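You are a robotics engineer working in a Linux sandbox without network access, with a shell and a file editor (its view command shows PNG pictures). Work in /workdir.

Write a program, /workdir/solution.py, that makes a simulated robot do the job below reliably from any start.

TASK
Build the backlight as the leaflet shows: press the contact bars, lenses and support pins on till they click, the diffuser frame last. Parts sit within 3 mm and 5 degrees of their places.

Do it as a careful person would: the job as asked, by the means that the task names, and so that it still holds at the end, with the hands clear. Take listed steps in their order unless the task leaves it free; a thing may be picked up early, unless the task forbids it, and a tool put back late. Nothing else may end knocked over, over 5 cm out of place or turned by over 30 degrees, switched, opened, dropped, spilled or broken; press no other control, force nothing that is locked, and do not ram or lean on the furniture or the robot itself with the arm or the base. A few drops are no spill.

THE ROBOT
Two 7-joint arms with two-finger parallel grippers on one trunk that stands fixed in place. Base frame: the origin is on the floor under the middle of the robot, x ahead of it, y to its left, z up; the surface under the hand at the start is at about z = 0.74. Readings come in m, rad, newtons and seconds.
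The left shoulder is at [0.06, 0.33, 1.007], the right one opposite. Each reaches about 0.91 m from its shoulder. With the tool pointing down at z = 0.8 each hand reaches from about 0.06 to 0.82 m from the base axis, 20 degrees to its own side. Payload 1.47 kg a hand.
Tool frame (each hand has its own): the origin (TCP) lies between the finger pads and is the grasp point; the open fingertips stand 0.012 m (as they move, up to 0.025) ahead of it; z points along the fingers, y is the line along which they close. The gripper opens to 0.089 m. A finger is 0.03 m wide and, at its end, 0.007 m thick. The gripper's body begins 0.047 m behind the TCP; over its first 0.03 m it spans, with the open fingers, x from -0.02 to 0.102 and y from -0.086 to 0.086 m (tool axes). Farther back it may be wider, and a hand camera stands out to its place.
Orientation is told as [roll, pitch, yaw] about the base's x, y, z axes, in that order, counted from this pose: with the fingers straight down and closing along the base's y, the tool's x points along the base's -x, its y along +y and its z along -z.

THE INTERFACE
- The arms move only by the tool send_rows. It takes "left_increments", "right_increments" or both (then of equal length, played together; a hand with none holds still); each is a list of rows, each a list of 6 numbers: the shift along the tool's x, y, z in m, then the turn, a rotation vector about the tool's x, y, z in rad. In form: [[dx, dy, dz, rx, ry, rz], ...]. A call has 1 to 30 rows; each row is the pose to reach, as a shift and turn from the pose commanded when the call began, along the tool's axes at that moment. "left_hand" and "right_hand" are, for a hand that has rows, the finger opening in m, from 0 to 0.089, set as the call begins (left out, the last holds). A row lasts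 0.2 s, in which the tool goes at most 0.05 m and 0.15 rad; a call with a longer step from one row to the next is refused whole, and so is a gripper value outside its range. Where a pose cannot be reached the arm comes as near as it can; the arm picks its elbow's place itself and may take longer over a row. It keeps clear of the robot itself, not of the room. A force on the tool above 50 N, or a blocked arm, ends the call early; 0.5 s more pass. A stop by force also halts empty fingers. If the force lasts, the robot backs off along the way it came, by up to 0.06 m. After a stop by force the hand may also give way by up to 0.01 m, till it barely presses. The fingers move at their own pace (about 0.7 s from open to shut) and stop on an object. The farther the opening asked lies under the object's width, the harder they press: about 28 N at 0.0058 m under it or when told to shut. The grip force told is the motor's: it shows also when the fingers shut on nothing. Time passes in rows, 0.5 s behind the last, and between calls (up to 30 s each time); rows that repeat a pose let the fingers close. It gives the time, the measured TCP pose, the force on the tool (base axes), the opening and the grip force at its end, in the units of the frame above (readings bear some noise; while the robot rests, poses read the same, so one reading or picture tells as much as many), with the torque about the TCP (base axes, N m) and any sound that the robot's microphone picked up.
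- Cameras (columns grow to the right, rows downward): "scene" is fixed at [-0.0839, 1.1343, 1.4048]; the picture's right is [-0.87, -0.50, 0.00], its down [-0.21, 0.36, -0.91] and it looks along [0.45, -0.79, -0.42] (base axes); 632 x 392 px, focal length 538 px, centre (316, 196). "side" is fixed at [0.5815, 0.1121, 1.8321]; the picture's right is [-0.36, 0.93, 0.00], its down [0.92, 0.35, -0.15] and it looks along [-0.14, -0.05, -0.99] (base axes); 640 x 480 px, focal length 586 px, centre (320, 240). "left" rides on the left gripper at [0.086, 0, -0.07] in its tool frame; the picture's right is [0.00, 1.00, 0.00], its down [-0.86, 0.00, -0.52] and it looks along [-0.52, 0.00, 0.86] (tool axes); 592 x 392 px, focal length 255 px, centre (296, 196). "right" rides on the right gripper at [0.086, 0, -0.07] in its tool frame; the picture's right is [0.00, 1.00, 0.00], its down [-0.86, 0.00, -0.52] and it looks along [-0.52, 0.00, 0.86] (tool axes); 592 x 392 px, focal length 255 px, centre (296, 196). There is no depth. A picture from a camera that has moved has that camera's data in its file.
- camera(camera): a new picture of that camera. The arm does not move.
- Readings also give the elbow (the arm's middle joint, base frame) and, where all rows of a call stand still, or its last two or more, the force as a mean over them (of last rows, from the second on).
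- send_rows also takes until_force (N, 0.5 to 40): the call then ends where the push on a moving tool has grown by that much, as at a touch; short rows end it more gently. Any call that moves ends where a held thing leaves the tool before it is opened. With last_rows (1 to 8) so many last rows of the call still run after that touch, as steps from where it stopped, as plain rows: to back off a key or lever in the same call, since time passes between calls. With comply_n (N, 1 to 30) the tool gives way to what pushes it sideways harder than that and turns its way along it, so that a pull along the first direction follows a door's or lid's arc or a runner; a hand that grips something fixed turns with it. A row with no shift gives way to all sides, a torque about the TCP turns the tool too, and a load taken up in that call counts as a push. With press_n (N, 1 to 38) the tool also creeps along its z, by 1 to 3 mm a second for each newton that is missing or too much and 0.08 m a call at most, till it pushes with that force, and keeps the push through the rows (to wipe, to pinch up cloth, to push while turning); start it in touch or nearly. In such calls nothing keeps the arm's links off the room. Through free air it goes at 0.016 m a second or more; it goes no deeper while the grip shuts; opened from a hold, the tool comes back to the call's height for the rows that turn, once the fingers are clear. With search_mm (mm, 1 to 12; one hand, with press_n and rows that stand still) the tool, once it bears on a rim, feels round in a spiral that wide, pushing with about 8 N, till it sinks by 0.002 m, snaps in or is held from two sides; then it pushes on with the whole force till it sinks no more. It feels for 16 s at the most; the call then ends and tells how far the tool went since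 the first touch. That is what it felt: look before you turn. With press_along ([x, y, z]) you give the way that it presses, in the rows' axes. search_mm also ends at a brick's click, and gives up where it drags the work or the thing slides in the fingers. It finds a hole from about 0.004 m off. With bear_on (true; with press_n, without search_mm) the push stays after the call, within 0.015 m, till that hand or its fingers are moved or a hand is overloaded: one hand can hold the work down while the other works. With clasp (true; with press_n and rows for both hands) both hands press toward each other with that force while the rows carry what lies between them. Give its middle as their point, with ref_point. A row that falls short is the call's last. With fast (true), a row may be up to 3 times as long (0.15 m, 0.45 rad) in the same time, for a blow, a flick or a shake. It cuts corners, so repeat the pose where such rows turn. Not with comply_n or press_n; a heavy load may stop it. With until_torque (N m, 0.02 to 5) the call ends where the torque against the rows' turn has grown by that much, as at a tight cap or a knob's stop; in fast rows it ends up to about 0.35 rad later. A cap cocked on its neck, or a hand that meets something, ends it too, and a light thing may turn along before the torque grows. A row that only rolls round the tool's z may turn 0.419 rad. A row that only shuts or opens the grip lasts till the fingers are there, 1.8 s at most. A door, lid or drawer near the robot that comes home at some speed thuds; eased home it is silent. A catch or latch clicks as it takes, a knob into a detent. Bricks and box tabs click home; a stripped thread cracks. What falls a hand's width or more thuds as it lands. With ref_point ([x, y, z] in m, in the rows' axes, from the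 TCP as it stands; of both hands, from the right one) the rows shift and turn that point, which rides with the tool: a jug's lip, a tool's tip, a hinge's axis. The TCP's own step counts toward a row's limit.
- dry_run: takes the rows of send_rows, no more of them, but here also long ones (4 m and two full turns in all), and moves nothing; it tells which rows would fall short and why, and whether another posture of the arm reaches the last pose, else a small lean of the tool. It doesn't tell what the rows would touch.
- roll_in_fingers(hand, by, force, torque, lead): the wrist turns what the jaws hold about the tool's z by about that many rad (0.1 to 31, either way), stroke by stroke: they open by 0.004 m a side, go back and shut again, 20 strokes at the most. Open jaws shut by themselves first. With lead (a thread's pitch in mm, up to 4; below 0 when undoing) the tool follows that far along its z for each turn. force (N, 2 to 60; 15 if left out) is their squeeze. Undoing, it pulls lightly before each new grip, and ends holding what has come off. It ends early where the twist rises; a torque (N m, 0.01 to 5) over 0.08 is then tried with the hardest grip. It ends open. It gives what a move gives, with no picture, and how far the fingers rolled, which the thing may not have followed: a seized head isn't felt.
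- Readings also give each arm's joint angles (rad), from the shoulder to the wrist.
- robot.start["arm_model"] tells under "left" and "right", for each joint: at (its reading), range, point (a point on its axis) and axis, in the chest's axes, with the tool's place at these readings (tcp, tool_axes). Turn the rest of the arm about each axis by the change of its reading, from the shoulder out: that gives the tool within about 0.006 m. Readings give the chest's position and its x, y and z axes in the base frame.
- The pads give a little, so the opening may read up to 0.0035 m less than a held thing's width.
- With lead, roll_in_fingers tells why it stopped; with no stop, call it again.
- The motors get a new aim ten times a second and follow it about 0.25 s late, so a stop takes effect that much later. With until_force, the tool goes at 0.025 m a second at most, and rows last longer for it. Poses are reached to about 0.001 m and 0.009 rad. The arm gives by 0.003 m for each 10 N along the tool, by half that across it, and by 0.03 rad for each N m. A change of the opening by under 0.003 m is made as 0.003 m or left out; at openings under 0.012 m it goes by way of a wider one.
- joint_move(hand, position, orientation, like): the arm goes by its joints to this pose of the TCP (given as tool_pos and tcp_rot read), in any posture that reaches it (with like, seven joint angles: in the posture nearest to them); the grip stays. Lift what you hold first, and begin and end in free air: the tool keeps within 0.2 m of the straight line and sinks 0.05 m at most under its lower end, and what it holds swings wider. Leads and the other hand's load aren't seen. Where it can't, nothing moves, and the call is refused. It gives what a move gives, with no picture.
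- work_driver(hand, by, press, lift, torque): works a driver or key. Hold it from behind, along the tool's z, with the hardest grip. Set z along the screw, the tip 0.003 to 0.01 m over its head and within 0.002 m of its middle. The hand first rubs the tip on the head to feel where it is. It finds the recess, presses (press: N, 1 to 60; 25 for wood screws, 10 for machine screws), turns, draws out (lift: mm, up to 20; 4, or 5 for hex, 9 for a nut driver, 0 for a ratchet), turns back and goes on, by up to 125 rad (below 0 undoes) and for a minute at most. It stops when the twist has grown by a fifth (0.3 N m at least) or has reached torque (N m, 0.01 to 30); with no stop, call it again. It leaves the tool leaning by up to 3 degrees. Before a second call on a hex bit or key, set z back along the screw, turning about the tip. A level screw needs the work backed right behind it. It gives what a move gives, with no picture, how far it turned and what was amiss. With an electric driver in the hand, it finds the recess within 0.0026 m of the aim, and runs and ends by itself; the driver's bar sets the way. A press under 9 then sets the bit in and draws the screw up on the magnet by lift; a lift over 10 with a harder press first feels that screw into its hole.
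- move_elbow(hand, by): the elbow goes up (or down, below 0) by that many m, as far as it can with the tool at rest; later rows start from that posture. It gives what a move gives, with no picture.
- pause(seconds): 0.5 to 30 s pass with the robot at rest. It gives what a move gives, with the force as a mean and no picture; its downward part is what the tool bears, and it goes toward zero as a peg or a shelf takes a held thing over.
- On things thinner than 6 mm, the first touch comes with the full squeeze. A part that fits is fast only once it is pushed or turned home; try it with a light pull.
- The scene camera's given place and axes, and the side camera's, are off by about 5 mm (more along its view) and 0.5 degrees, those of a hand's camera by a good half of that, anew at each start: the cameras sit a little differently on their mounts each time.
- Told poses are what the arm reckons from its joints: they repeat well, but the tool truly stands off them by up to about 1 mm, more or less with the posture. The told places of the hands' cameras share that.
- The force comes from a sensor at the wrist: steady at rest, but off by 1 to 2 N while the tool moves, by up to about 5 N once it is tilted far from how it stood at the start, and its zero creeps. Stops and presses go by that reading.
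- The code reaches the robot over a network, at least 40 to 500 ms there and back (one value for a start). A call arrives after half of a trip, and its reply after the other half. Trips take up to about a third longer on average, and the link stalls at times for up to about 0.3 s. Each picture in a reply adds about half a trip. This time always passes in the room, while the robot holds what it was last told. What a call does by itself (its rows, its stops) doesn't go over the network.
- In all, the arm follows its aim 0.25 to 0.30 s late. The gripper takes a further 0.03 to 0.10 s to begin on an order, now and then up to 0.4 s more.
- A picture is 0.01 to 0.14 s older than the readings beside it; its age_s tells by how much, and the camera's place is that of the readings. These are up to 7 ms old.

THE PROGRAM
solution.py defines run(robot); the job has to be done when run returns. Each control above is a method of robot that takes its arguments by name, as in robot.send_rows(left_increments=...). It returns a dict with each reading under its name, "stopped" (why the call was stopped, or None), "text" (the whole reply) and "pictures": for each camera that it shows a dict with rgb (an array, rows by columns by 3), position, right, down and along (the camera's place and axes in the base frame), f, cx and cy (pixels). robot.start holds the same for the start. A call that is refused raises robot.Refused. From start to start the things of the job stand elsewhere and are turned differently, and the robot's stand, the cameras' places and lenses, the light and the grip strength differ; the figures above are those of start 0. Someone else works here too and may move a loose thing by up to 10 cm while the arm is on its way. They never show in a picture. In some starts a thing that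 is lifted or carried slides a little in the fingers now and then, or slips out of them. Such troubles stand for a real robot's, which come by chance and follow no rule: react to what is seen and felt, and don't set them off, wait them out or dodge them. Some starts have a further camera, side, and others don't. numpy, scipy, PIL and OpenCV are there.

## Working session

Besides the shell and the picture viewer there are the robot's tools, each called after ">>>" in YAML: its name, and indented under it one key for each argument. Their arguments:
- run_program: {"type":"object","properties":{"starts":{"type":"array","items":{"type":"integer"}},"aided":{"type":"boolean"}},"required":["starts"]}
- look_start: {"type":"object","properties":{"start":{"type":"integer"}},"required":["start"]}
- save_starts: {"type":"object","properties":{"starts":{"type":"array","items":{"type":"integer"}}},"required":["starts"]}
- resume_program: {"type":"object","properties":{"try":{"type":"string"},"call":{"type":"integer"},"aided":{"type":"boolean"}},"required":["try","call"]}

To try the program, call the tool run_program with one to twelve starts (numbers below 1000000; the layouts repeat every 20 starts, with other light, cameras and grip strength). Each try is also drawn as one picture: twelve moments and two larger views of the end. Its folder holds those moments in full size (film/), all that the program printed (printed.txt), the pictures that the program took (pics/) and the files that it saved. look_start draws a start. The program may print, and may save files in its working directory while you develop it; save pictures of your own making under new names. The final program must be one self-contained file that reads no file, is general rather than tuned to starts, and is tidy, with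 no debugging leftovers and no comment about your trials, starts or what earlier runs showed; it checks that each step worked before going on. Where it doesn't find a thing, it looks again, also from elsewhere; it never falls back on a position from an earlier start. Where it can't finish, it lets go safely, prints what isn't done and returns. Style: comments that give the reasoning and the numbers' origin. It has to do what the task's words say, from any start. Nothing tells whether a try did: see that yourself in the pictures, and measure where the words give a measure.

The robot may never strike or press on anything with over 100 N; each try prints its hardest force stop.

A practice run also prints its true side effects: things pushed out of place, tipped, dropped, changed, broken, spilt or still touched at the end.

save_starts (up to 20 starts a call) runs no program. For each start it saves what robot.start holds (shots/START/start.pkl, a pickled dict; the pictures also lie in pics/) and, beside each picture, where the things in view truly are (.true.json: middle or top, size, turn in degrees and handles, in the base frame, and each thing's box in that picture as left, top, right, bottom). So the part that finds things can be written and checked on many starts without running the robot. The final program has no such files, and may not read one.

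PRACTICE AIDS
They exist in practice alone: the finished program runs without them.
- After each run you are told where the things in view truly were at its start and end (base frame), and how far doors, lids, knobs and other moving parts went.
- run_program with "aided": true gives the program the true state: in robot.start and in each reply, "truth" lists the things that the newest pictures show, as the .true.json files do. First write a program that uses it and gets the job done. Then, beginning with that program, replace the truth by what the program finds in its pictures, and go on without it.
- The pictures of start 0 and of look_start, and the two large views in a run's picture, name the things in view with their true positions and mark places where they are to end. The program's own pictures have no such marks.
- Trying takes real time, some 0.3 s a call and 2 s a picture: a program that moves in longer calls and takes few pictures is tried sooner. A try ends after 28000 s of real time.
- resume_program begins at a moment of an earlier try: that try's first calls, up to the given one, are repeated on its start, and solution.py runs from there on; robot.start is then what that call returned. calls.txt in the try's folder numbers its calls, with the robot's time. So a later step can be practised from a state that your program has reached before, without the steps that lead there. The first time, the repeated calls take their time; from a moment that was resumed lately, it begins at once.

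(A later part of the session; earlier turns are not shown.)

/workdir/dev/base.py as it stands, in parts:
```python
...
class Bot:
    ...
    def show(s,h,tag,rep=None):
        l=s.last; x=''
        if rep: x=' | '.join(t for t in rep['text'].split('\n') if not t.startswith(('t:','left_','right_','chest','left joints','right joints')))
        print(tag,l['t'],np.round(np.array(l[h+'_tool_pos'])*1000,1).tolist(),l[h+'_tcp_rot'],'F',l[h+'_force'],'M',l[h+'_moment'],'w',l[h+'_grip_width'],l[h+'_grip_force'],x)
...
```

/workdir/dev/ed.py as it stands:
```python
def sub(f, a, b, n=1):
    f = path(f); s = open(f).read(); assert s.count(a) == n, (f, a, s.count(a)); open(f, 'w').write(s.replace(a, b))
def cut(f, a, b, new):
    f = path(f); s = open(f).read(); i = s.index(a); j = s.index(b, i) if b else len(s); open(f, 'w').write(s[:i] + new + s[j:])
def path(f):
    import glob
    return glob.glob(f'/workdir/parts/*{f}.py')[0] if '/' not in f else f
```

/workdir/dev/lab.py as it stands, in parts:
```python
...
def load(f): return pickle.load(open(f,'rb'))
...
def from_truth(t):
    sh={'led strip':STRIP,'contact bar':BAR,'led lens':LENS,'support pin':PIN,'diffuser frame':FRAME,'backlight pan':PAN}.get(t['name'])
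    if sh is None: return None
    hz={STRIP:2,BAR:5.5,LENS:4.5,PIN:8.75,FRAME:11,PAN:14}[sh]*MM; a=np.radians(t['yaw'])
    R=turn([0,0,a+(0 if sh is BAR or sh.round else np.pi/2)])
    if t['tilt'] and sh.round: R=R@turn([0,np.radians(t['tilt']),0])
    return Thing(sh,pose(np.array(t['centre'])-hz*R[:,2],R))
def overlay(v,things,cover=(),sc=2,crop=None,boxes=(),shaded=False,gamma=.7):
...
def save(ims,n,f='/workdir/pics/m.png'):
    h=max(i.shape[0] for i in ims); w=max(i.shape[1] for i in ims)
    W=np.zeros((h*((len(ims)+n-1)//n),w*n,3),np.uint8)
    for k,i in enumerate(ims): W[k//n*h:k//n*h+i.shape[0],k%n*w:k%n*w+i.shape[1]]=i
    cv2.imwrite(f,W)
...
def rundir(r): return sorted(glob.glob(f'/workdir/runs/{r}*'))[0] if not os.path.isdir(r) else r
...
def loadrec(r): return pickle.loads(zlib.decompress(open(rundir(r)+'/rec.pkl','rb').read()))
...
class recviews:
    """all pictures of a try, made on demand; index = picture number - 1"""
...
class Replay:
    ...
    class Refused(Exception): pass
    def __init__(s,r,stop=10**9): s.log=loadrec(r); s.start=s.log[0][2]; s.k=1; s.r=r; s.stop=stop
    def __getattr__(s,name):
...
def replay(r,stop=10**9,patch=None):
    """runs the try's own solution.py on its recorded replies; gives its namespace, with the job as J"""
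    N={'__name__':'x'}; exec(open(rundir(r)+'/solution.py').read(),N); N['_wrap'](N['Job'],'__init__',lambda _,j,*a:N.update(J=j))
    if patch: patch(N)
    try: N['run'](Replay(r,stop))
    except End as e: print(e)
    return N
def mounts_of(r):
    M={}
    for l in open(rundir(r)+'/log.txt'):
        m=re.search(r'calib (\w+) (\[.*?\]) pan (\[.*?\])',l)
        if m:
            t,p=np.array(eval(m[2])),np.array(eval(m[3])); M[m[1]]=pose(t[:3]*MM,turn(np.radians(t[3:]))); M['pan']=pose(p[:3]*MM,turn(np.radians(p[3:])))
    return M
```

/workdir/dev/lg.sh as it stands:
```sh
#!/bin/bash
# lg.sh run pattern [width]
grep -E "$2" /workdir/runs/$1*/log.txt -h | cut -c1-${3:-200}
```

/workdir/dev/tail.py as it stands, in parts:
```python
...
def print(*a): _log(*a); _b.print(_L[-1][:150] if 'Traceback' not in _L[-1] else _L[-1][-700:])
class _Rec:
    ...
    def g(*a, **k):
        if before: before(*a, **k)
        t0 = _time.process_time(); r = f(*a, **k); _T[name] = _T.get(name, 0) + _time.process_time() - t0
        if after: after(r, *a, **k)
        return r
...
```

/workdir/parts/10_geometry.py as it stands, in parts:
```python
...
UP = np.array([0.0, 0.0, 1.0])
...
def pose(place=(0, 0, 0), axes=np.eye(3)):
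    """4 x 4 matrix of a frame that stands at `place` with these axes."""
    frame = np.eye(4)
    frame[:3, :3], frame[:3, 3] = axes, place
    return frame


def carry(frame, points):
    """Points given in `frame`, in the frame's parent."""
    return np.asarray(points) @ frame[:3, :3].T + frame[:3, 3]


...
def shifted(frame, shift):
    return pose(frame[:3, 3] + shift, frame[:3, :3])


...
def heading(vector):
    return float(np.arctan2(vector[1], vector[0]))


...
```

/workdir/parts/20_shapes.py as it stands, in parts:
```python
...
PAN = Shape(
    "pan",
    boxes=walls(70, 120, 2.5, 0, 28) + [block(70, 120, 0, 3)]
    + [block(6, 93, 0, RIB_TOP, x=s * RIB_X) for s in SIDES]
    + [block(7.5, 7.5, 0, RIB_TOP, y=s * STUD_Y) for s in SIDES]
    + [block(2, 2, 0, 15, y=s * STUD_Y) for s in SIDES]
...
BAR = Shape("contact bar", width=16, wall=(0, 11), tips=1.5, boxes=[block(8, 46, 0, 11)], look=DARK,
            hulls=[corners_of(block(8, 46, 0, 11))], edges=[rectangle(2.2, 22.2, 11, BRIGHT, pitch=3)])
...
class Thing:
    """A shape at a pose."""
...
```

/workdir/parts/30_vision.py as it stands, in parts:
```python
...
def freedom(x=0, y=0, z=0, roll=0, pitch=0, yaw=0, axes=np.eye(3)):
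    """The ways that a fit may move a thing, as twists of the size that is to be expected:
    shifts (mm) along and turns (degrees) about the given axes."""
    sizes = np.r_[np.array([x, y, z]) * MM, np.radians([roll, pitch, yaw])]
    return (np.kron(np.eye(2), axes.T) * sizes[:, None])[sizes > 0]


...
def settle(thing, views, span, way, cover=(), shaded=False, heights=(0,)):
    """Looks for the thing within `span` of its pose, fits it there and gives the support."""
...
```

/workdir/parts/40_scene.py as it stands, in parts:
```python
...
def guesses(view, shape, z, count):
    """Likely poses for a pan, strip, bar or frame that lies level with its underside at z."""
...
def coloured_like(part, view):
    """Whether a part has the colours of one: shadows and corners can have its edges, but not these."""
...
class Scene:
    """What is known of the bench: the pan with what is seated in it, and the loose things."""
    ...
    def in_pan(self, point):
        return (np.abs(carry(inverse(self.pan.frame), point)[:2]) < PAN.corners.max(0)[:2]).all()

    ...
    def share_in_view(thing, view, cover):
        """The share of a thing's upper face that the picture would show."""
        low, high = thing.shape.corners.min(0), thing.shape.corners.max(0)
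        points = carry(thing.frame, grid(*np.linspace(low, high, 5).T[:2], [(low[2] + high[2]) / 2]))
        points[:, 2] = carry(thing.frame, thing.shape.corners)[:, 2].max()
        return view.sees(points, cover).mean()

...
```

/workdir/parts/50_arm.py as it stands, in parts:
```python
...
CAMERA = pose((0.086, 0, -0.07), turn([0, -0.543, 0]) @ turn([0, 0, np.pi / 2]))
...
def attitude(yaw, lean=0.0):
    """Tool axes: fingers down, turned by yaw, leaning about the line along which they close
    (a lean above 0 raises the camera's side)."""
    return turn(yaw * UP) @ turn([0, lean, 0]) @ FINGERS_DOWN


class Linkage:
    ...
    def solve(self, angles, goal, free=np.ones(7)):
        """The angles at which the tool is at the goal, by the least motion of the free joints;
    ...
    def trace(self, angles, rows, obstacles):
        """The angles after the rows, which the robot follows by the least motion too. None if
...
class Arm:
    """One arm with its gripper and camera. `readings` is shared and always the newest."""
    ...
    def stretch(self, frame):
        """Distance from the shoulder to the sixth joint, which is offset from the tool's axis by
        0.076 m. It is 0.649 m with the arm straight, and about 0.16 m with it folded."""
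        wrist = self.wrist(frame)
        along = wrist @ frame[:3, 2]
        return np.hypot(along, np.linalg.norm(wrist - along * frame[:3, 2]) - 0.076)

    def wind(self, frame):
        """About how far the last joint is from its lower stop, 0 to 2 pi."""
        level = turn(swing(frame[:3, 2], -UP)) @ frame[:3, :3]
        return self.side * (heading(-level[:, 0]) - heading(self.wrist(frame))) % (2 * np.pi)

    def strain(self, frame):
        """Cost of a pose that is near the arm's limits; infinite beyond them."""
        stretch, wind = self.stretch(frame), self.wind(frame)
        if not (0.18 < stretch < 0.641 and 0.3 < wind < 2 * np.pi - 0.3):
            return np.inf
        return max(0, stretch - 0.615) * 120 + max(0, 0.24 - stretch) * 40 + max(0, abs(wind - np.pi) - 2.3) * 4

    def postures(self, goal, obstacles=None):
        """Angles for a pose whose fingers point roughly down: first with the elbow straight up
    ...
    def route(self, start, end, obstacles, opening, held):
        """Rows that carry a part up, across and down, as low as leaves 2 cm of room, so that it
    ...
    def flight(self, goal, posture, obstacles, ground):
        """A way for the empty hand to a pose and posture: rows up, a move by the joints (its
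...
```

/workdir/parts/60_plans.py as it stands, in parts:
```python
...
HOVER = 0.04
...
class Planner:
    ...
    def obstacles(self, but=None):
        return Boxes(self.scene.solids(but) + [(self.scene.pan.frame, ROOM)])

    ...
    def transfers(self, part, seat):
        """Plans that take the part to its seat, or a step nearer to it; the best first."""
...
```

```bash
cd /workdir; dev/lg.sh 016_start43 'confirm|Setback|Not done|SEATED|plan ' 150 | head -70; dev/lg.sh 016_start43 'look_over' 60 | wc -l
```

```text
[34 p10 82s] confirm strip [354.0, -94.9, 760.7] t0 h-0.1 -> strip [353.9, -94.6, 761.0] t0 h-0.1 s0.84  TRUE strip err[-0.1, 0.4, 1.0] t0 y-90.0
[37 p10 91s]   plan left seat (0, 0, 0) open27 grip [354.0, -95.0, 782.0] yaw90 lean0 release [506.0, -95.0, 782.0] yaw90 lean0
[55 p13 119s] SEATED strip [505.5, -94.6, 760.9] t0 h-0.0  TRUE strip err[-0.5, 0.4, -0.1] t0 y-90.0
[59 p14 125s] confirm strip [354.7, -95.2, 761.3] t0 h-0.0 -> None  TRUE strip err[48.7, -0.2, 1.3] t0 y-90.0
[62 p15 130s] confirm strip [307.0, -96.0, 761.4] t0 h0.0 -> strip [305.7, -95.3, 760.9] t0 h-0.1 s0.83  TRUE strip err[-0.3, -0.3, 0.9] t0 y-90.0
[65 p15 136s]   plan left seat (0, 0, 0) open27 grip [306.0, -95.0, 782.0] yaw90 lean0 release [440.0, -95.0, 782.0] yaw90 lean0
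[78 p18 159s] SEATED strip [439.9, -94.5, 761.2] t0 h-0.1  TRUE strip err[-0.1, -0.5, 0.2] t0 y-90.0
[82 p19 164s] confirm bar [331.2, 160.3, 753.9] t0 h-90.1 -> bar [329.8, 156.3, 754.3] t0 h-90.0 s0.87  TRUE bar err[-0.2, 1.3, -0.7] t0 y-90.0
[86 p19 172s]   plan left seat (0, 0, 0) open25 grip [330.0, 156.0, 776.0] yaw-180 lean0 release [473.0, -12.0, 790.0] yaw-180 lean0
[87 p20 172s] Setback: the contact bar is no longer where it was.
[91 p21 177s] confirm bar [329.8, 156.3, 754.4] t0 h-90.0 -> None  TRUE bar err[0.8, 67.3, -0.6] t0 y-114.0
[95 p22 183s] confirm bar [328.7, 226.0, 754.0] t0 h-90.2 -> bar [329.3, 225.2, 755.7] t0 h-90.0 s0.62  TRUE bar err[-0.7, 0.2, 0.7] t0 y-90.0
[101 p22 198s]   plan right seat (0, 0, 0) open25 grip [329.0, 225.0, 777.0] yaw-180 lean0 release [473.0, -12.0, 789.0] yaw-180 lean0
[117 p25 227s] SEATED bar [473.2, -14.1, 767.9] t0 h89.9  TRUE bar err[1.2, -1.1, 0.9] t0 y-90.0
[121 p26 233s] confirm bar [327.5, 86.9, 754.1] t0 h66.4 -> bar [329.1, 87.8, 755.1] t0 h66.2 s0.81  TRUE bar err[0.1, -1.2, 0.1] t0 y-114.0
[125 p26 240s]   plan right seat (0, 0, 0) open25 grip [329.0, 88.0, 777.0] yaw-204 lean0 release [473.0, -180.0, 789.0] yaw-180 lean0
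[142 p29 270s] SEATED bar [472.7, -179.7, 768.4] t0 h89.8  TRUE bar err[0.7, -0.7, 1.4] t0 y-90.0
[150 p31 281s] confirm lens [473.1, -296.3, 754.5] t0 h0.0 -> lens [473.6, -295.8, 756.0] t0 h0.0 s0.74  TRUE lens err[0.6, -0.8, 2.0] t0 y-90.0
[154 p31 291s]   plan right seat (0, 0, 0) open27 grip [474.0, -296.0, 778.0] yaw90 lean0 release [506.0, -49.0, 789.0] yaw-240 lean0
[171 p34 319s] SEATED lens [505.6, -48.6, 766.8] t0 h-0.1  TRUE lens err[0.6, -0.6, 0.8] t0 y-60.0
[179 p36 332s] confirm lens [317.7, -316.7, 755.4] t0 h0.0 -> lens [317.3, -316.3, 755.3] t0 h0.0 s0.81  TRUE lens err[0.3, -0.3, 1.3] t0 y131.0
[182 p36 342s]   plan None
[182 p36 342s] Setback: no grip fits the lens where it lies.
[189 p38 377s] confirm lens [528.3, -406.2, 755.4] t0 h0.0 -> lens [528.2, -406.2, 755.6] t0 h0.0 s0.77  TRUE lens err[0.2, -1.2, 1.6] t0 y-90.0
[193 p38 388s]   plan right seat (0, 0, 0) open27 grip [528.0, -406.0, 777.0] yaw90 lean0 release [506.0, -97.0, 788.0] yaw-240 lean0
[210 p41 416s] SEATED lens [505.5, -96.5, 766.7] t0 h0.0  TRUE lens err[0.5, -0.5, 0.7] t0 y-60.0
[218 p43 427s] confirm lens [474.1, -348.8, 754.5] t180 h180.0 -> lens [473.2, -350.9, 755.7] t0 h0.0 s0.76  TRUE lens err[0.2, -0.9, 1.7] t0 y-90.0
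[222 p43 438s]   plan right seat (0, 0, 0) open27 grip [473.0, -351.0, 777.0] yaw-270 lean0 release [506.0, -145.0, 788.0] yaw-255 lean0
[242 p46 469s] SEATED lens [505.7, -144.6, 766.7] t0 h0.0  TRUE lens err[0.7, -0.6, 0.7] t0 y-75.0
[250 p48 483s] confirm lens [561.7, -350.7, 754.4] t180 h180.0 -> lens [562.9, -352.2, 755.7] t0 h0.0 s0.69  TRUE lens err[-0.1, -1.2, 1.7] t0 y89.0
[254 p48 494s]   plan right seat (0, 11, 0) open27 grip [552.0, -352.0, 777.0] yaw-180 lean0 release [434.0, -58.0, 788.0] yaw-120 lean0
[274 p51 526s] SEATED lens [439.1, -49.3, 766.3] t0 h-0.0  TRUE lens err[0.1, -1.3, 0.3] t0 y149.0
[282 p53 538s] confirm lens [440.1, -155.6, 766.6] t0 h0.0 -> None  TRUE lens err[-64.9, -11.6, 0.6] t0 y-75.0
[290 p55 555s] confirm lens [505.2, -161.8, 766.2] t0 h0.0 -> None  TRUE lens err[0.2, -17.8, 0.2] t0 y-75.0
[298 p57 571s] confirm lens [446.5, -159.4, 766.3] t180 h180.0 -> None  TRUE lens err[-58.5, -15.4, 0.3] t0 y-75.0
[306 p59 586s] confirm lens [436.3, -159.4, 766.2] t180 h180.0 -> None  TRUE lens err[-68.7, -15.4, 0.2] t0 y-75.0
[314 p61 602s] confirm lens [442.3, -159.3, 766.2] t180 h180.0 -> None  TRUE lens err[-62.7, -15.3, 0.2] t0 y-75.0
[322 p63 618s] confirm lens [505.2, -161.8, 766.3] t0 h0.0 -> None  TRUE lens err[0.2, -17.8, 0.3] t0 y-75.0
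[330 p65 633s] confirm lens [446.6, -159.6, 766.3] t180 h180.0 -> None  TRUE lens err[-58.4, -15.6, 0.3] t0 y-75.0
[338 p67 649s] confirm lens [436.5, -159.3, 766.2] t180 h180.0 -> None  TRUE lens err[-68.5, -15.3, 0.2] t0 y-75.0
[346 p69 665s] confirm lens [442.6, -159.4, 766.2] t180 h180.0 -> None  TRUE lens err[-62.4, -15.4, 0.2] t0 y-75.0
[354 p71 681s] confirm lens [505.2, -161.4, 766.3] t0 h0.0 -> None  TRUE lens err[0.2, -17.4, 0.3] t0 y-75.0
[362 p73 697s] confirm lens [446.4, -159.6, 766.3] t180 h180.0 -> None  TRUE lens err[-58.6, -15.6, 0.3] t0 y-75.0
[370 p75 713s] confirm lens [505.2, -161.4, 766.3] t0 h0.0 -> None  TRUE lens err[0.2, -17.4, 0.3] t0 y-75.0
[378 p77 728s] confirm lens [446.3, -159.9, 766.3] t180 h180.0 -> None  TRUE lens err[-58.7, -15.9, 0.3] t0 y-75.0
[386 p79 744s] confirm lens [505.5, -161.6, 766.3] t0 h0.0 -> None  TRUE lens err[0.5, -17.6, 0.3] t0 y-75.0
[394 p81 760s] confirm lens [446.4, -159.5, 766.3] t180 h180.0 -> None  TRUE lens err[-58.6, -15.5, 0.3] t0 y-75.0
[402 p83 775s] confirm lens [436.3, -159.7, 766.2] t180 h180.0 -> None  TRUE lens err[-68.7, -15.7, 0.2] t0 y-75.0
[410 p85 791s] confirm lens [442.1, -159.3, 766.2] t180 h180.0 -> None  TRUE lens err[-62.9, -15.3, 0.2] t0 y-75.0
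[418 p87 806s] confirm lens [436.0, -159.2, 766.2] t180 h180.0 -> None  TRUE lens err[-69.0, -15.2, 0.2] t0 y-75.0
[426 p89 821s] confirm lens [442.3, -159.6, 766.2] t180 h180.0 -> None  TRUE lens err[-62.7, -15.6, 0.2] t0 y-75.0
[434 p91 837s] confirm lens [442.7, -159.4, 766.2] t180 h180.0 -> None  TRUE lens err[-62.3, -15.4, 0.2] t0 y-75.0
[442 p93 853s] confirm lens [442.7, -159.5, 766.2] t180 h180.0 -> None  TRUE lens err[-62.3, -15.5, 0.2] t0 y-75.0
[450 p95 870s] confirm lens [436.2, -159.7, 766.3] t180 h180.0 -> None  TRUE lens err[-68.8, -15.7, 0.3] t0 y-75.0
[458 p97 885s] confirm lens [442.3, -159.5, 766.3] t180 h180.0 -> None  TRUE lens err[-62.7, -15.5, 0.3] t0 y-75.0
[466 p99 901s] confirm lens [436.0, -159.3, 766.2] t180 h180.0 -> None  TRUE lens err[-69.0, -15.3, 0.2] t0 y-75.0
[474 p101 917s] confirm lens [442.2, -159.7, 766.3] t180 h180.0 -> None  TRUE lens err[-62.8, -15.7, 0.3] t0 y-75.0
[482 p103 932s] confirm lens [436.1, -159.5, 766.2] t180 h180.0 -> None  TRUE lens err[-68.9, -15.5, 0.2] t0 y-75.0
[490 p105 948s] confirm lens [442.3, -159.3, 766.2] t180 h180.0 -> None  TRUE lens err[-62.7, -15.3, 0.2] t0 y-75.0
[498 p107 964s] confirm lens [436.0, -159.5, 766.2] t180 h180.0 -> None  TRUE lens err[-69.0, -15.5, 0.2] t0 y-75.0
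[506 p109 979s] confirm lens [442.2, -159.6, 766.2] t180 h180.0 -> None  TRUE lens err[-62.8, -15.6, 0.2] t0 y-75.0
[514 p111 995s] confirm lens [436.0, -159.5, 766.2] t180 h180.0 -> None  TRUE lens err[-69.0, -15.5, 0.2] t0 y-75.0
[522 p113 1011s] confirm lens [442.6, -159.4, 766.2] t180 h180.0 -> None  TRUE lens err[-62.4, -15.4, 0.2] t0 y-75.0
[530 p115 1026s] confirm lens [436.0, -159.4, 766.3] t180 h180.0 -> None  TRUE lens err[-69.0, -15.4, 0.3] t0 y-75.0
[538 p117 1042s] confirm lens [442.8, -159.3, 766.3] t180 h180.0 -> None  TRUE lens err[-62.2, -15.3, 0.3] t0 y-75.0
[546 p119 1058s] confirm lens [435.9, -159.6, 766.2] t180 h180.0 -> None  TRUE lens err[-69.1, -15.6, 0.2] t0 y-75.0
[554 p121 1074s] confirm lens [442.5, -159.4, 766.2] t180 h180.0 -> None  TRUE lens err[-62.5, -15.4, 0.2] t0 y-75.0
[562 p123 1089s] confirm lens [435.7, -159.4, 766.2] t180 h180.0 -> None  TRUE lens err[-69.3, -15.4, 0.2] t0 y-75.0
[570 p125 1105s] confirm lens [442.2, -159.3, 766.3] t180 h180.0 -> None  TRUE lens err[-62.8, -15.3, 0.3] t0 y-75.0
[578 p127 1122s] confirm lens [435.7, -159.4, 766.2] t180 h180.0 -> None  TRUE lens err[-69.3, -15.4, 0.2] t0 y-75.0
0
```

```bash
cd /workdir; cat > dev/t20.py <<'EOF'
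exec(open('/workdir/dev/lab.py').read())
r=sys.argv[1]; M=mounts_of(r); V=recviews(r,M)
S=Scene(); S.pan=Thing(PAN,M['pan'])
for k in range(int(sys.argv[2]),int(sys.argv[3])):
    v=V[k]
    for t in v.truth:
        if t['name']!='contact bar': continue
        T=from_truth(t)
        if S.in_pan(T.middle): continue
        share=S.share_in_view(T,v,[S.pan.solid])
        if share<.5: continue
        gs=guesses(v,BAR,S.pan.frame[2,3],6)
        d=[np.linalg.norm((g[:3,3]-T.frame[:3,3])[:2]) for g in gs]
        j=int(np.argmin(d)) if d else -1
        P=Thing(BAR,gs[j]); cover=[S.pan.solid]
        settle(P,[v],.009,freedom(4,4,3,yaw=4),cover); s=settle(P,[v],.003,freedom(4,4,3,yaw=4),cover)
        T2=Thing(BAR,T.frame); s2=settle(T2,[v],.003,freedom(4,4,3,yaw=4),cover)
        print(v.name,v.h,np.round(T.middle*1000),'dist %.2f'%np.linalg.norm(v.eye-T.middle),'share %.2f'%share,'guess',j,'%.0f'%(d[j]*1000),'s %.2f'%s,np.round((P.middle-T.middle)*1000,1),coloured_like(P,v),'| true %.2f'%s2,coloured_like(T2,v))
EOF
python dev/t20.py 016_start50 0 44
```

```text
p1 right [330. 155. 755.] dist 0.44 share 0.60 guess 4 91 s 0.34 [88.1 21.5 -3.4] False | true 0.95 True
p6 left [330. 155. 755.] dist 0.36 share 0.60 guess 5 49 s 0.15 [47.9 10.8 -0.9] False | true 0.83 True
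p7 left [330. 225. 755.] dist 0.49 share 1.00 guess 3 172 s 0.32 [-103.2 -155.3   -1.2] False | true 0.63 False
p7 left [330. 155. 755.] dist 0.43 share 1.00 guess 3 121 s 0.32 [-103.2  -85.3   -1.2] False | true 0.77 True
p14 left [330. 225. 755.] dist 0.44 share 0.80 guess 0 107 s 0.15 [ 49.3 -89.9   0.3] False | true 0.59 False
p14 left [330. 155. 755.] dist 0.38 share 0.60 guess 0 56 s 0.15 [ 49.3 -19.9   0.3] False | true 0.73 True
p15 left [330. 225. 755.] dist 0.44 share 0.80 guess 0 107 s 0.15 [ 48.9 -90.3   0.2] False | true 0.59 False
p15 left [330. 155. 755.] dist 0.38 share 0.60 guess 0 56 s 0.15 [ 48.9 -20.3   0.2] False | true 0.72 True
p16 left [330. 225. 755.] dist 0.45 share 0.76 guess 1 197 s 0.61 [ 126.8 -144.6   -0.4] False | true 0.63 False
p16 left [330. 155. 755.] dist 0.39 share 1.00 guess 1 148 s 0.61 [126.8 -74.6  -0.4] False | true 0.77 True
p20 left [330. 225. 755.] dist 0.24 share 1.00 guess 1 125 s 0.39 [-120.8  -39.8    0.8] False | true 0.81 True
p20 left [330. 155. 755.] dist 0.24 share 1.00 guess 1 121 s 0.39 [-120.8   30.2    0.8] False | true 0.34 True
p21 left [330. 225. 755.] dist 0.38 share 1.00 guess 4 99 s 0.22 [-53.6 -84.7  -3.7] False | true 0.92 True
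p23 right [330. 155. 755.] dist 0.26 share 1.00 guess 0 110 s 0.21 [-104.1  -54.5   -1.1] False | true 0.47 True
p24 right [330. 225. 755.] dist 0.24 share 1.00 guess 1 139 s 0.42 [-121.6   79.5    0.3] False | true 0.62 True
p24 right [330. 155. 755.] dist 0.25 share 1.00 guess 2 103 s 0.38 [-101.9  -20.6   -0.1] False | true 0.70 True
p25 right [330. 225. 755.] dist 0.21 share 1.00 guess 0 97 s 0.35 [-100.   -23.7   -0.6] False | true 0.95 True
p25 right [330. 155. 755.] dist 0.20 share 1.00 guess 4 93 s 0.34 [-98.8   0.6  -0.7] False | true 0.71 True
p26 right [330. 225. 755.] dist 0.17 share 1.00 guess 5 1 s 0.89 [-0.3  1.6 -0.3] True | true 0.89 True
p26 right [330. 155. 755.] dist 0.16 share 1.00 guess 3 2 s 0.71 [0.3 0.4 0.8] True | true 0.71 True
p27 right [330. 225. 755.] dist 0.35 share 0.72 guess 4 115 s 0.44 [ 56.3 -75.1  -9.8] False | true 0.90 True
p28 right [330. 225. 755.] dist 0.37 share 1.00 guess 1 106 s 0.35 [ 71.2 -83.4   1.5] False | true 0.89 True
p33 left [330. 225. 755.] dist 0.24 share 1.00 guess 0 158 s 0.41 [-135.1   75.     0.2] False | true 0.83 True
p35 left [330. 225. 755.] dist 0.38 share 1.00 guess 3 150 s 0.37 [ -93.6 -132.5   -0.1] False | true 0.80 True
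p37 left [330. 225. 755.] dist 0.51 share 1.00 guess 3 197 s 0.60 [ 128.8 -150.3    5.8] False | true 0.83 True
p39 left [330. 225. 755.] dist 0.25 share 0.72 guess 4 103 s 0.11 [-64.8 -83.9  -0.3] False | true 0.72 True
```

```bash
cd /workdir; cat > dev/show.py <<'EOF'
exec(open('/workdir/dev/lab.py').read())
# show.py cols scale run:pic ...
ims=[]; C={}
for a in sys.argv[3:]:
    r,k=a.split(':')
    if r not in C: C[r]=recviews(r,mounts_of(r))
    v=C[r][int(k)-1]; ims.append(overlay(v,[],sc=float(sys.argv[2])))
save(ims,int(sys.argv[1]))
EOF
python dev/show.py 2 1 016_start50:20 016_start50:24 016_start50:33 016_start50:21
```

```text
(no output)
```

View /workdir/pics/m.png

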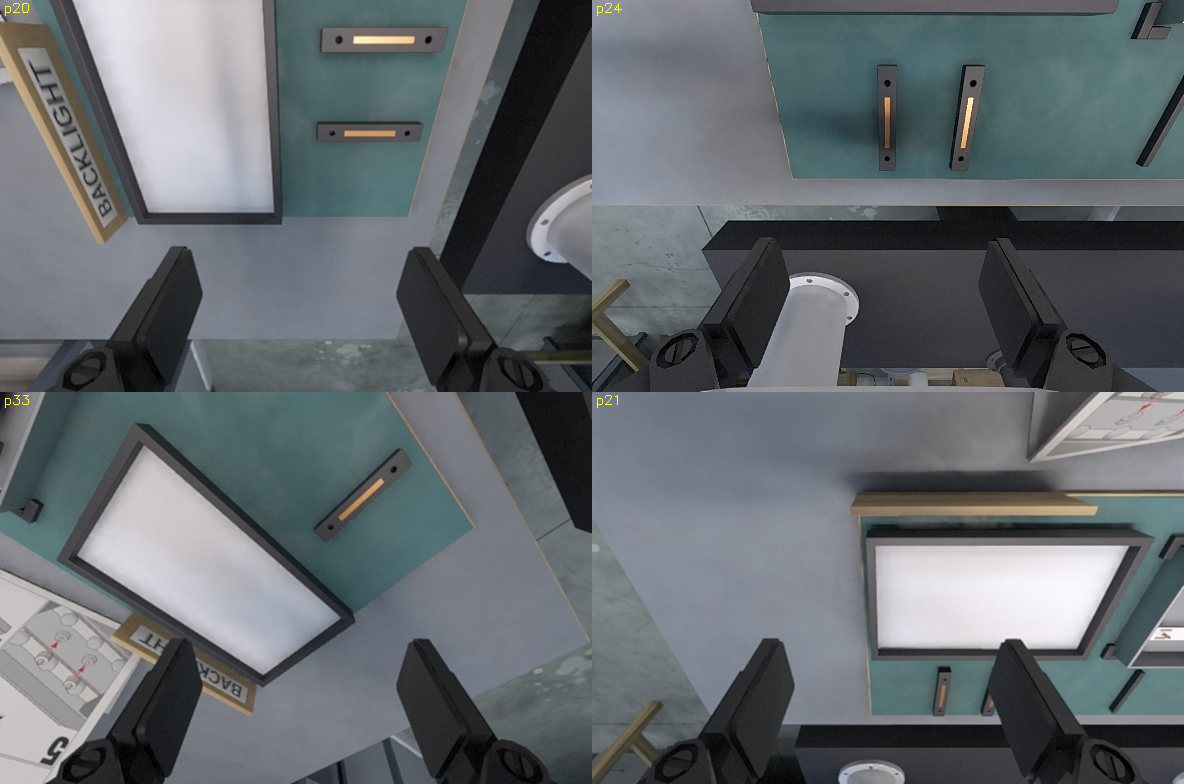

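```bash
cd /workdir; cat > dev/t21.py <<'EOF'
exec(open('/workdir/dev/lab.py').read())
N=replay('016_start43',181)
J=N['J']
for t in J.scene.loose: print(N['_desc'](t), round(t.score,2), t.seen, t.trouble)
part=[t for t in J.scene.loose if t.seen and t.shape.round][0]
seat=N['SEATS'][5]
obst=J.planner.obstacles(but=part)
import collections
c=collections.Counter()
for plan in itertools.islice(J.planner.transfers(part,seat),600):
    arm,above=plan.arm,shifted(plan.grip,HOVER*UP)
    P=list(arm.postures(above,obst))
    onward=P and arm.route(above,shifted(plan.release,.02*UP),obst,plan.width,N['Thing'](part.shape,plan.hold))
    ok=onward and [a for a in P if arm.linkage.trace(a,[plan.grip,above]+onward+[plan.release],obst) is not None]
    fl=ok and [arm.flight(above,a,J.planner.obstacles(),.75) is not None for a in ok]
    c[(arm.name,plan.purpose,len(P),bool(onward),len(ok or []),str(fl))]+=1
print(c)
EOF
python dev/t21.py 2>&1 | tail -30
```

```text
[0 p0 0s] Traceback (most recent call last):
  File "<string>", line 1960, in run
  File "<string>", line 1886, in run
  File "<string>", line 1941, in g
  File "<string>", line 1543, in __init__
  File "<string>", line 1049, in __init__
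KeyError: 'right'

Traceback (most recent call last):
  File "/workdir/dev/t21.py", line 3, in <module>
    J=N['J']
      ~^^^^^
KeyError: 'J'
```

```bash
cd /workdir; ls runs/016_start43/pics | head -6; python - <<'EOF'
exec(open('/workdir/dev/ed.py').read())
sub('/workdir/dev/lab.py',"s.start=s.log[0][2]; s.k=1;","s.start=dict(s.log[0][2],pictures={h:json.load(open(f'{rundir(r)}/pics/000_{h}.json')) for h in ('left','right')}); s.k=1;")
EOF
python dev/t21.py 2>&1 | tail -30 | cut -c1-600
```

```text
000_left.json
000_left.png
000_right.json
000_right.png
000_scene.json
000_scene.png
[87 p20 172s] Setback: the contact bar is no longer where it was.
[153 p31 291s] Setback: the right arm stopped short: None.
diverged at 154: send_rows vs dry_run
strip [306.0, -94.9, 760.6] t0 h-0.0 0.85 False 0
strip [306.0, -94.9, 760.6] t0 h-0.0 0.8 False 0
strip [306.0, -94.9, 760.6] t0 h-0.0 0.61 False 0
strip [306.0, -94.9, 760.6] t0 h-0.0 0.89 False 0
strip [306.0, -94.9, 760.6] t0 h-0.0 0.74 False 0
strip [306.0, -94.9, 760.6] t0 h-0.0 0.7 False 0
strip [306.0, -94.9, 760.6] t0 h-0.0 0.59 False 0
strip [306.0, -94.9, 760.6] t0 h-0.0 0.72 False 0
pin [404.3, -311.4, 754.5] t0 h0.0 0.78 False 0
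lens [474.1, -348.8, 754.5] t180 h180.0 0.67 False 0
frame [483.7, 182.4, 762.9] t0 h-0.0 0.57 False 0
strip [306.0, -95.0, 761.0] t0 h-0.0 0.74 False 0
lens [561.7, -350.7, 754.4] t180 h180.0 0.66 False 0
pin [430.5, -342.8, 756.9] t90 h38.0 0.61 False 0
strip [306.0, -95.2, 761.0] t0 h0.0 0.86 False 0
strip [305.7, -95.3, 760.9] t0 h-0.1 0.83 False 0
frame [484.3, 199.4, 757.7] t0 h-0.1 0.51 False 0
bar [329.7, 227.6, 754.1] t0 h-90.0 0.83 False 0
lens [473.6, -295.8, 756.0] t0 h0.0 0.74 True 0
lens [528.3, -406.2, 755.4] t0 h0.0 0.77 False 0
pin [508.4, -156.9, 767.3] t0 h0.0 0.55 False 0
lens [317.7, -316.7, 755.4] t0 h0.0 0.8 False 0
pin [441.5, -144.7, 769.8] t90 h89.8 0.51 False 0
Counter({('right', 'seat', 5, True, 5, '[True, True, True, True, True]'): 589, ('right', 'seat', 5, True, 4, '[True, True, True, True]'): 11})
```

```bash
cd /workdir; grep -E '^\[(17[6-9]|18[0-6]) ' runs/016_start43/log.txt | cut -c1-260; sed -n 176,186p runs/016_start43/calls.txt | cut -c1-200
```

```text
[179 p36 332s] confirm lens [317.7, -316.7, 755.4] t0 h0.0 -> lens [317.3, -316.3, 755.3] t0 h0.0 s0.81  TRUE lens err[0.3, -0.3, 1.3] t0 y131.0
[182 p36 342s] REFUSED joint_move it found no way there; nothing moved
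[182 p36 342s] REFUSED joint_move it found no way there; nothing moved
[182 p36 342s] REFUSED joint_move it found no way there; nothing moved
[182 p36 342s] REFUSED joint_move it found no way there; nothing moved
[182 p36 342s] REFUSED joint_move it found no way there; nothing moved
[182 p36 342s] REFUSED joint_move it found no way there; nothing moved
[182 p36 342s] REFUSED joint_move it found no way there; nothing moved
[182 p36 342s] REFUSED joint_move it found no way there; nothing moved
[182 p36 342s] REFUSED joint_move it found no way there; nothing moved
[182 p36 342s] REFUSED joint_move it found no way there; nothing moved
[182 p36 342s] REFUSED joint_move it found no way there; nothing moved
[182 p36 342s] REFUSED joint_move it found no way there; nothing moved
[182 p36 342s] REFUSED joint_move it found no way there; nothing moved
[182 p36 342s] REFUSED joint_move it found no way there; nothing moved
[182 p36 342s] REFUSED joint_move it found no way there; nothing moved
[182 p36 342s] REFUSED joint_move it found no way there; nothing moved
[182 p36 342s] REFUSED joint_move it found no way there; nothing moved
[182 p36 342s] REFUSED joint_move it found no way there; nothing moved
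[182 p36 342s] REFUSED joint_move it found no way there; nothing moved
[182 p36 342s] REFUSED joint_move it found no way there; nothing moved
[182 p36 342s] REFUSED joint_move it found no way there; nothing moved
[182 p36 342s] REFUSED joint_move it found no way there; nothing moved
[182 p36 342s] REFUSED joint_move it found no way there; nothing moved
[182 p36 342s] REFUSED joint_move it found no way there; nothing moved
[182 p36 342s] REFUSED joint_move it found no way there; nothing moved
[182 p36 342s] REFUSED joint_move it found no way there; nothing moved
[182 p36 342s] REFUSED joint_move it found no way there; nothing moved
[182 p36 342s] REFUSED joint_move it found no way there; nothing moved
[182 p36 342s] REFUSED joint_move it found no way there; nothing moved
[182 p36 342s] REFUSED joint_move it found no way there; nothing moved
[182 p36 342s] REFUSED joint_move it found no way there; nothing moved
[182 p36 342s] REFUSED joint_move it found no way there; nothing moved
[182 p36 342s] REFUSED joint_move it found no way there; nothing moved
[182 p36 342s] REFUSED joint_move it found no way there; nothing moved
[182 p36 342s] REFUSED joint_move it found no way there; nothing moved
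[182 p36 342s] REFUSED joint_move it found no way there; nothing moved
[182 p36 342s] REFUSED joint_move it found no way there; nothing moved
[182 p36 342s] REFUSED joint_move it found no way there; nothing moved
[182 p36 342s] REFUSED joint_move it found no way there; nothing moved
[182 p36 342s] REFUSED joint_move it found no way there; nothing moved
[182 p36 342s] REFUSED joint_move it found no way there; nothing moved
[182 p36 342s] REFUSED joint_move it found no way there; nothing moved
[182 p36 342s] REFUSED joint_move it found no way there; nothing moved
[182 p36 342s] REFUSED joint_move it found no way there; nothing moved
[182 p36 342s] REFUSED joint_move it found no way there; nothing moved
[182 p36 342s] REFUSED joint_move it found no way there; nothing moved
[182 p36 342s] REFUSED joint_move it found no way there; nothing moved
[182 p36 342s] REFUSED joint_move it found no way there; nothing moved
[182 p36 342s] REFUSED joint_move it found no way there; nothing moved
[182 p36 342s] REFUSED joint_move it found no way there; nothing moved
[182 p36 342s] REFUSED joint_move it found no way there; nothing moved
[182 p36 342s] REFUSED joint_move it found no way there; nothing moved
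[182 p36 342s] REFUSED joint_move it found no way there; nothing moved
[182 p36 342s] REFUSED joint_move it found no way there; nothing moved
[182 p36 342s] REFUSED joint_move it found no way there; nothing moved
[182 p36 342s] REFUSED joint_move it found no way there; nothing moved
[182 p36 342s] REFUSED joint_move it found no way there; nothing moved
[182 p36 342s] REFUSED joint_move it found no way there; nothing moved
[182 p36 342s] REFUSED joint_move it found no way there; nothing moved
[182 p36 342s] REFUSED joint_move it found no way there; nothing moved
[182 p36 342s] REFUSED joint_move it found no way there; nothing moved
[182 p36 342s] REFUSED joint_move it found no way there; nothing moved
[182 p36 342s] REFUSED joint_move it found no way there; nothing moved
[182 p36 342s] REFUSED joint_move it found no way there; nothing moved
[182 p36 342s] REFUSED joint_move it found no way there; nothing moved
[182 p36 342s]   plan None
[182 p36 342s] Setback: no grip fits the lens where it lies.
176 326.5 s send_rows
177 330.6 s joint_move
178 332.3 s send_rows
179 332.7 s camera
180 337.2 s send_rows
181 340.1 s joint_move
182 341.6 s send_rows
183 368.7 s joint_move
184 370.4 s send_rows
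185 370.8 s camera
186 372.4 s send_rows
```

```bash
cd /workdir; cat > dev/calls.py <<'EOF'
exec(open('/workdir/dev/lab.py').read())
L=loadrec(sys.argv[1]); a,b=int(sys.argv[2]),int(sys.argv[3]); n=0; ref=0
for name,args,rep in L[1:]:
    if not isinstance(rep,str): n+=1; ref=0
    else: ref+=1
    if a<=n<=b and (ref<3 or ref%10==0):
        h='left' if 'left_increments' in args or args.get('hand')=='left' or args.get('camera')=='left' else 'right'
        A={k:(len(v) if k.endswith('increments') else np.round(v,3).tolist() if isinstance(v,(list,float)) else v) for k,v in args.items()}
        print(n,name,A,'->',rep if isinstance(rep,str) else [np.round(rep.get(h+k,0),3).tolist() for k in ('_tool_pos','_tcp_rot','_joint angles','_force','_grip_width')]+[rep['stopped']])
EOF
python dev/calls.py 016_start43 177 184 | cut -c1-420; python dev/calls.py 016_start41 298 300 | cut -c1-420
```

```text
177 joint_move {'hand': 'right', 'position': [0.31, -0.32, 0.86], 'orientation': [0.0, 0.0, -2.751], 'like': [0.04, -0.654, -0.0, 2.935, -0.0, 0.861, -0.35]} -> [[0.309, -0.32, 0.86], [-0.002, 0.0, -2.749], [0.047, -0.654, -0.01, 2.934, -0.005, 0.864, -0.351], [-0.5, 0.5, 0.6], 0.088, None]
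178 send_rows {'right_increments': 4, 'right_hand': 0.088} -> [[0.309, -0.32, 0.814], [-0.002, 0.0, -2.749], [0.049, -0.492, -0.01, 2.997, -0.005, 0.639, -0.349], [-0.4, 0.3, 0.5], 0.088, None]
179 camera {'camera': 'right'} -> [0, 0, 0, 0, 0, None]
180 send_rows {'right_increments': 2} -> [[0.309, -0.32, 0.861], [-0.002, 0.004, -2.749], [0.049, -0.66, -0.01, 2.936, -0.007, 0.864, -0.349], [-0.4, 0.6, 0.5], 0.088, None]
181 joint_move {'hand': 'right', 'position': [0.33, -0.44, 0.98], 'orientation': [0.0, 0.0, -1.571], 'like': [-0.388, -0.64, 0.0, 2.566, 0.0, 1.215, -1.958]} -> [[0.33, -0.44, 0.98], [0.0, 0.0, -1.571], [-0.384, -0.639, -0.003, 2.566, -0.002, 1.215, -1.957], [-0.2, 0.6, 0.3], 0.088, None]
182 send_rows {'right_increments': 3, 'right_hand': 0.088} -> [[0.33, -0.44, 0.98], [0.0, 0.0, -1.572], [-0.382, -0.639, -0.003, 2.566, -0.002, 1.215, -1.953], [-0.5, 0.5, 0.3], 0.088, None]
182 joint_move {'hand': 'left', 'position': [0.316, -0.312, 0.86], 'orientation': [0.0, 0.0, 1.83], 'like': [1.192, 0.926, 0.0, 0.965, 0.0, 1.251, -0.12]} -> it found no way there; nothing moved
182 joint_move {'hand': 'left', 'position': [0.316, -0.312, 0.86], 'orientation': [0.0, 0.0, 1.83], 'like': [1.442, 0.983, -0.512, 0.95, 0.436, 1.3, -0.295]} -> it found no way there; nothing moved
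182 joint_move {'hand': 'left', 'position': [0.315, -0.313, 0.86], 'orientation': [0.0, 0.0, 2.092], 'like': [0.767, 1.147, 1.019, 0.91, -0.899, 1.445, 0.462]} -> it found no way there; nothing moved
182 joint_move {'hand': 'left', 'position': [0.315, -0.313, 0.86], 'orientation': [0.0, 0.0, 2.092], 'like': [0.767, 1.147, 1.019, 0.91, -0.899, 1.445, 0.462]} -> it found no way there; nothing moved
182 joint_move {'hand': 'left', 'position': [0.315, -0.313, 0.86], 'orientation': [0.0, 0.0, 2.092], 'like': [0.767, 1.147, 1.019, 0.91, -0.899, 1.445, 0.462]} -> it found no way there; nothing moved
182 joint_move {'hand': 'left', 'position': [0.317, -0.312, 0.86], 'orientation': [0.0, 0.0, 1.569], 'like': [0.765, 1.148, 1.019, 0.907, -0.899, 1.446, -0.066]} -> it found no way there; nothing moved
182 joint_move {'hand': 'left', 'position': [0.315, -0.313, 0.86], 'orientation': [0.0, 0.0, 2.354], 'like': [0.77, 1.148, 1.019, 0.907, -0.899, 1.446, 0.724]} -> it found no way there; nothing moved
182 joint_move {'hand': 'left', 'position': [0.317, -0.316, 0.86], 'orientation': [0.0, 0.0, 1.569], 'like': [0.789, 1.165, 1.018, 0.864, -0.905, 1.46, -0.075]} -> it found no way there; nothing moved
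183 joint_move {'hand': 'right', 'position': [0.52, -0.409, 0.86], 'orientation': [0.0, 0.0, -2.751], 'like': [-0.172, 0.132, 0.0, 2.21, -0.0, 0.799, -0.561]} -> [[0.521, -0.409, 0.86], [0.0, -0.003, -2.749], [-0.223, 0.138, 0.054, 2.203, -0.014, 0.803, -0.553], [-0.3, 0.3, 0.3], 0.088, None]
184 send_rows {'right_increments': 4, 'right_hand': 0.088} -> [[0.521, -0.409, 0.814], [0.002, -0.003, -2.747], [-0.22, 0.23, 0.051, 2.239, -0.023, 0.674, -0.546], [-0.6, 0.3, 0.4], 0.088, None]
298 camera {'camera': 'right'} -> [0, 0, 0, 0, 0, None]
299 send_rows {'right_increments': 1} -> [[0.503, 0.004, 0.857], [0.007, 0.002, -1.311], [0.538, 0.4, 0.12, 1.85, -0.061, 0.888, -1.143], [0.1, 0.2, -0.5], 0.024, None]
300 send_rows {'right_increments': 1} -> [[0.503, 0.005, 0.86], [0.007, 0.004, -1.311], [0.538, 0.394, 0.122, 1.847, -0.059, 0.897, -1.143], [0.2, 0.4, -0.5], 0.024, None]
```

```bash
cd /workdir; cat > dev/t22.py <<'EOF'
exec(open('/workdir/dev/lab.py').read())
R=Replay('016_start43'); rd=dict(R.start); A=Arm(None,rd,'right'); B=Arm(None,rd,'left')
print(A.linkage.low,A.linkage.high); print(B.linkage.low,B.linkage.high)
for x in (.26,.28,.3,.317,.34,.36):
  for z in (.776,.816,.86):
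    for lean in (0,6,12,20):
        g=pose((x,-.316,z),attitude(np.pi,np.radians(-lean)))
        a=A.linkage.solve(np.array([0,-.2,0,1.9,0,1.3,A.wind(g)-np.pi]),g,free=np.arange(7)!=2)
        if lean in(0,12) and z<.8: print(x,z,lean,'stretch %.3f'%A.stretch(g),a,A.strain(g))
EOF
python dev/t22.py; python - <<'EOF'
import glob,json,numpy as np
P=[]
for f in sorted(glob.glob('/workdir/shots/*/pics/*scene*.true.json')):
    T=json.load(open(f)); T=T if isinstance(T,list) else T.get('things',T)
    for t in T:
        if t['name'] in('led lens','support pin','contact bar','led strip'):
            c=t.get('centre') or t.get('middle')
            P.append((min(np.hypot(c[0]-.06,c[1]+.33),np.hypot(c[0]-.06,c[1]-.33)),f.split('/')[3],t['name'],c))
for p in sorted(P)[:12]: print(p)
EOF
```

```text
[-3.05 -2.02 -3.05 -0.05 -3.05 -1.66 -3.05] [3.05 2.06 3.05 3.16 3.05 3.11 3.05]
[-3.05 -2.02 -3.05 -0.05 -3.05 -1.66 -3.05] [3.05 2.06 3.05 3.16 3.05 3.11 3.05]
0.26 0.776 0 stretch 0.125 [ 0.07 -0.56  0.    3.19 -0.    0.51  0.07] inf
0.26 0.776 12 stretch 0.179 [ 0.06 -0.35  0.    3.01  0.02  0.69  0.04] inf
0.28 0.776 0 stretch 0.145 [ 0.06 -0.45  0.    3.12 -0.    0.47  0.06] inf
0.28 0.776 12 stretch 0.199 [ 0.06 -0.27  0.    2.94  0.02  0.68  0.04] 1.6475879431637053
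0.3 0.776 0 stretch 0.165 [ 0.06 -0.35  0.    3.05 -0.    0.44  0.06] inf
0.3 0.776 12 stretch 0.219 [ 0.05 -0.2   0.    2.87  0.02  0.67  0.04] 0.8550120839824926
0.317 0.776 0 stretch 0.182 [ 0.05 -0.28  0.    3.   -0.    0.42  0.05] 2.3294929633463077
0.317 0.776 12 stretch 0.235 [ 0.05 -0.14  0.    2.82  0.02  0.67  0.03] 0.1803696996914006
0.34 0.776 0 stretch 0.205 [ 0.05 -0.2   0.    2.92 -0.    0.42  0.05] 1.413948917419816
0.34 0.776 12 stretch 0.258 [ 0.04 -0.07  0.    2.74  0.01  0.68  0.03] 0
0.36 0.776 0 stretch 0.225 [ 0.05 -0.13  0.    2.85 -0.    0.42  0.05] 0.6171361673650122
0.36 0.776 12 stretch 0.278 [ 0.04 -0.01  0.    2.67  0.01  0.69  0.03] 0
(np.float64(0.21534158910902468), '14', 'led lens', [0.274, -0.306, 0.754])
(np.float64(0.22517548712060115), '4', 'support pin', [0.28, -0.282, 0.757])
(np.float64(0.22677080940897135), '15', 'contact bar', [0.28, 0.275, 0.755])
(np.float64(0.2314865006863251), '15', 'led lens', [0.291, -0.345, 0.754])
(np.float64(0.2324327859833892), '19', 'contact bar', [0.28, 0.255, 0.755])
(np.float64(0.2376404847663798), '19', 'contact bar', [0.288, 0.397, 0.755])
(np.float64(0.248501509049744), '5', 'led lens', [0.303, -0.382, 0.754])
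(np.float64(0.2530316185775999), '15', 'contact bar', [0.28, 0.205, 0.755])
(np.float64(0.25738104048278304), '3', 'led lens', [0.317, -0.316, 0.754])
(np.float64(0.26009998077662366), '1', 'support pin', [0.314, -0.274, 0.757])
(np.float64(0.26108427758101405), '16', 'support pin', [0.317, -0.376, 0.757])
(np.float64(0.26509243670840554), '17', 'support pin', [0.325, -0.337, 0.757])
```

```bash
cd /workdir; cat > dev/t23.py <<'EOF'
exec(open('/workdir/dev/lab.py').read())
# bar guess recall + fit accuracy
def data(shape,name):
    for r in sorted(glob.glob('/workdir/runs/01[56]_*')):
        M=mounts_of(r); V=recviews(r,M); S=Scene(); S.pan=Thing(PAN,M['pan'])
        for k in range(min(len(V),45)):
            if not V.items[k][3].get('truth') or V.items[k][2]<.08: continue
            Ts=[from_truth(t) for t in V.items[k][3]['truth'] if t['name']==name]
            Ts=[T for T in Ts if not S.in_pan(T.middle) and np.linalg.norm(carry(V.items[k][1],CAMERA[:3,3])-T.middle)<.45]
            if not Ts: continue
            v=V[k]; Ts=[T for T in Ts if S.share_in_view(T,v,[S.pan.solid])>.9]
            if Ts: yield r,S,v,Ts
if __name__=='__main__':
    out=[]
    for r,S,v,Ts in data(BAR,'contact bar'):
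        gs=guesses(v,BAR,S.pan.frame[2,3],10,*([S.open_to_search] if hasattr(S,'open_to_search') else []))
        for T in Ts:
            d=[np.linalg.norm((g[:3,3]-T.frame[:3,3])[:2]) for g in gs]
            j=int(np.argmin(d)) if d and min(d)<.012 else 99
            P=Thing(BAR,gs[j] if j<99 else T.frame); cover=[S.pan.solid]
            settle(P,[v],.009,freedom(4,4,3,yaw=4),cover); s=settle(P,[v],.003,freedom(4,4,3,yaw=4),cover)
            dy=(np.degrees(heading(P.frame[:3,0])-heading(T.frame[:3,0]))+90)%180-90
            out.append([np.linalg.norm(v.eye-T.middle),j,s,coloured_like(P,v),*((P.middle-T.middle)*1000),dy])
            if j>3 or s<.55 or not out[-1][3]: print(r[-7:],v.name,np.round(out[-1],2))
    o=np.array(out); print(len(o),'rank',[(o[:,1]<k).mean().round(2) for k in(2,3,4,6,10)])
    for lo,hi in((0,.23),(.23,.33),(.33,.5)):
        m=(o[:,0]>lo)&(o[:,0]<=hi); print(lo,m.sum(),'s',np.percentile(o[m,2],[0,10,50]),'col',o[m,3].mean().round(2),'rms',np.sqrt((o[m,4:]**2).mean(0)),'max',np.abs(o[m,4:]).max(0))
EOF
python dev/t23.py | tail -4
```

```text
87 rank [np.float64(0.07), np.float64(0.08), np.float64(0.13), np.float64(0.26), np.float64(0.48)]
0 13 s [0.62 0.73 0.85] col 1.0 rms [0.62 1.47 1.   0.2 ] max [1.26 2.58 1.52 0.42]
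0.23 35 s [0.29 0.42 0.77] col 0.94 rms [0.74 1.28 2.09 0.27] max [2.02 3.43 4.62 0.61]
0.33 39 s [0.43 0.73 0.85] col 0.97 rms [3.69 4.55 1.99 0.28] max [ 8.03 10.66  7.08  0.94]
```

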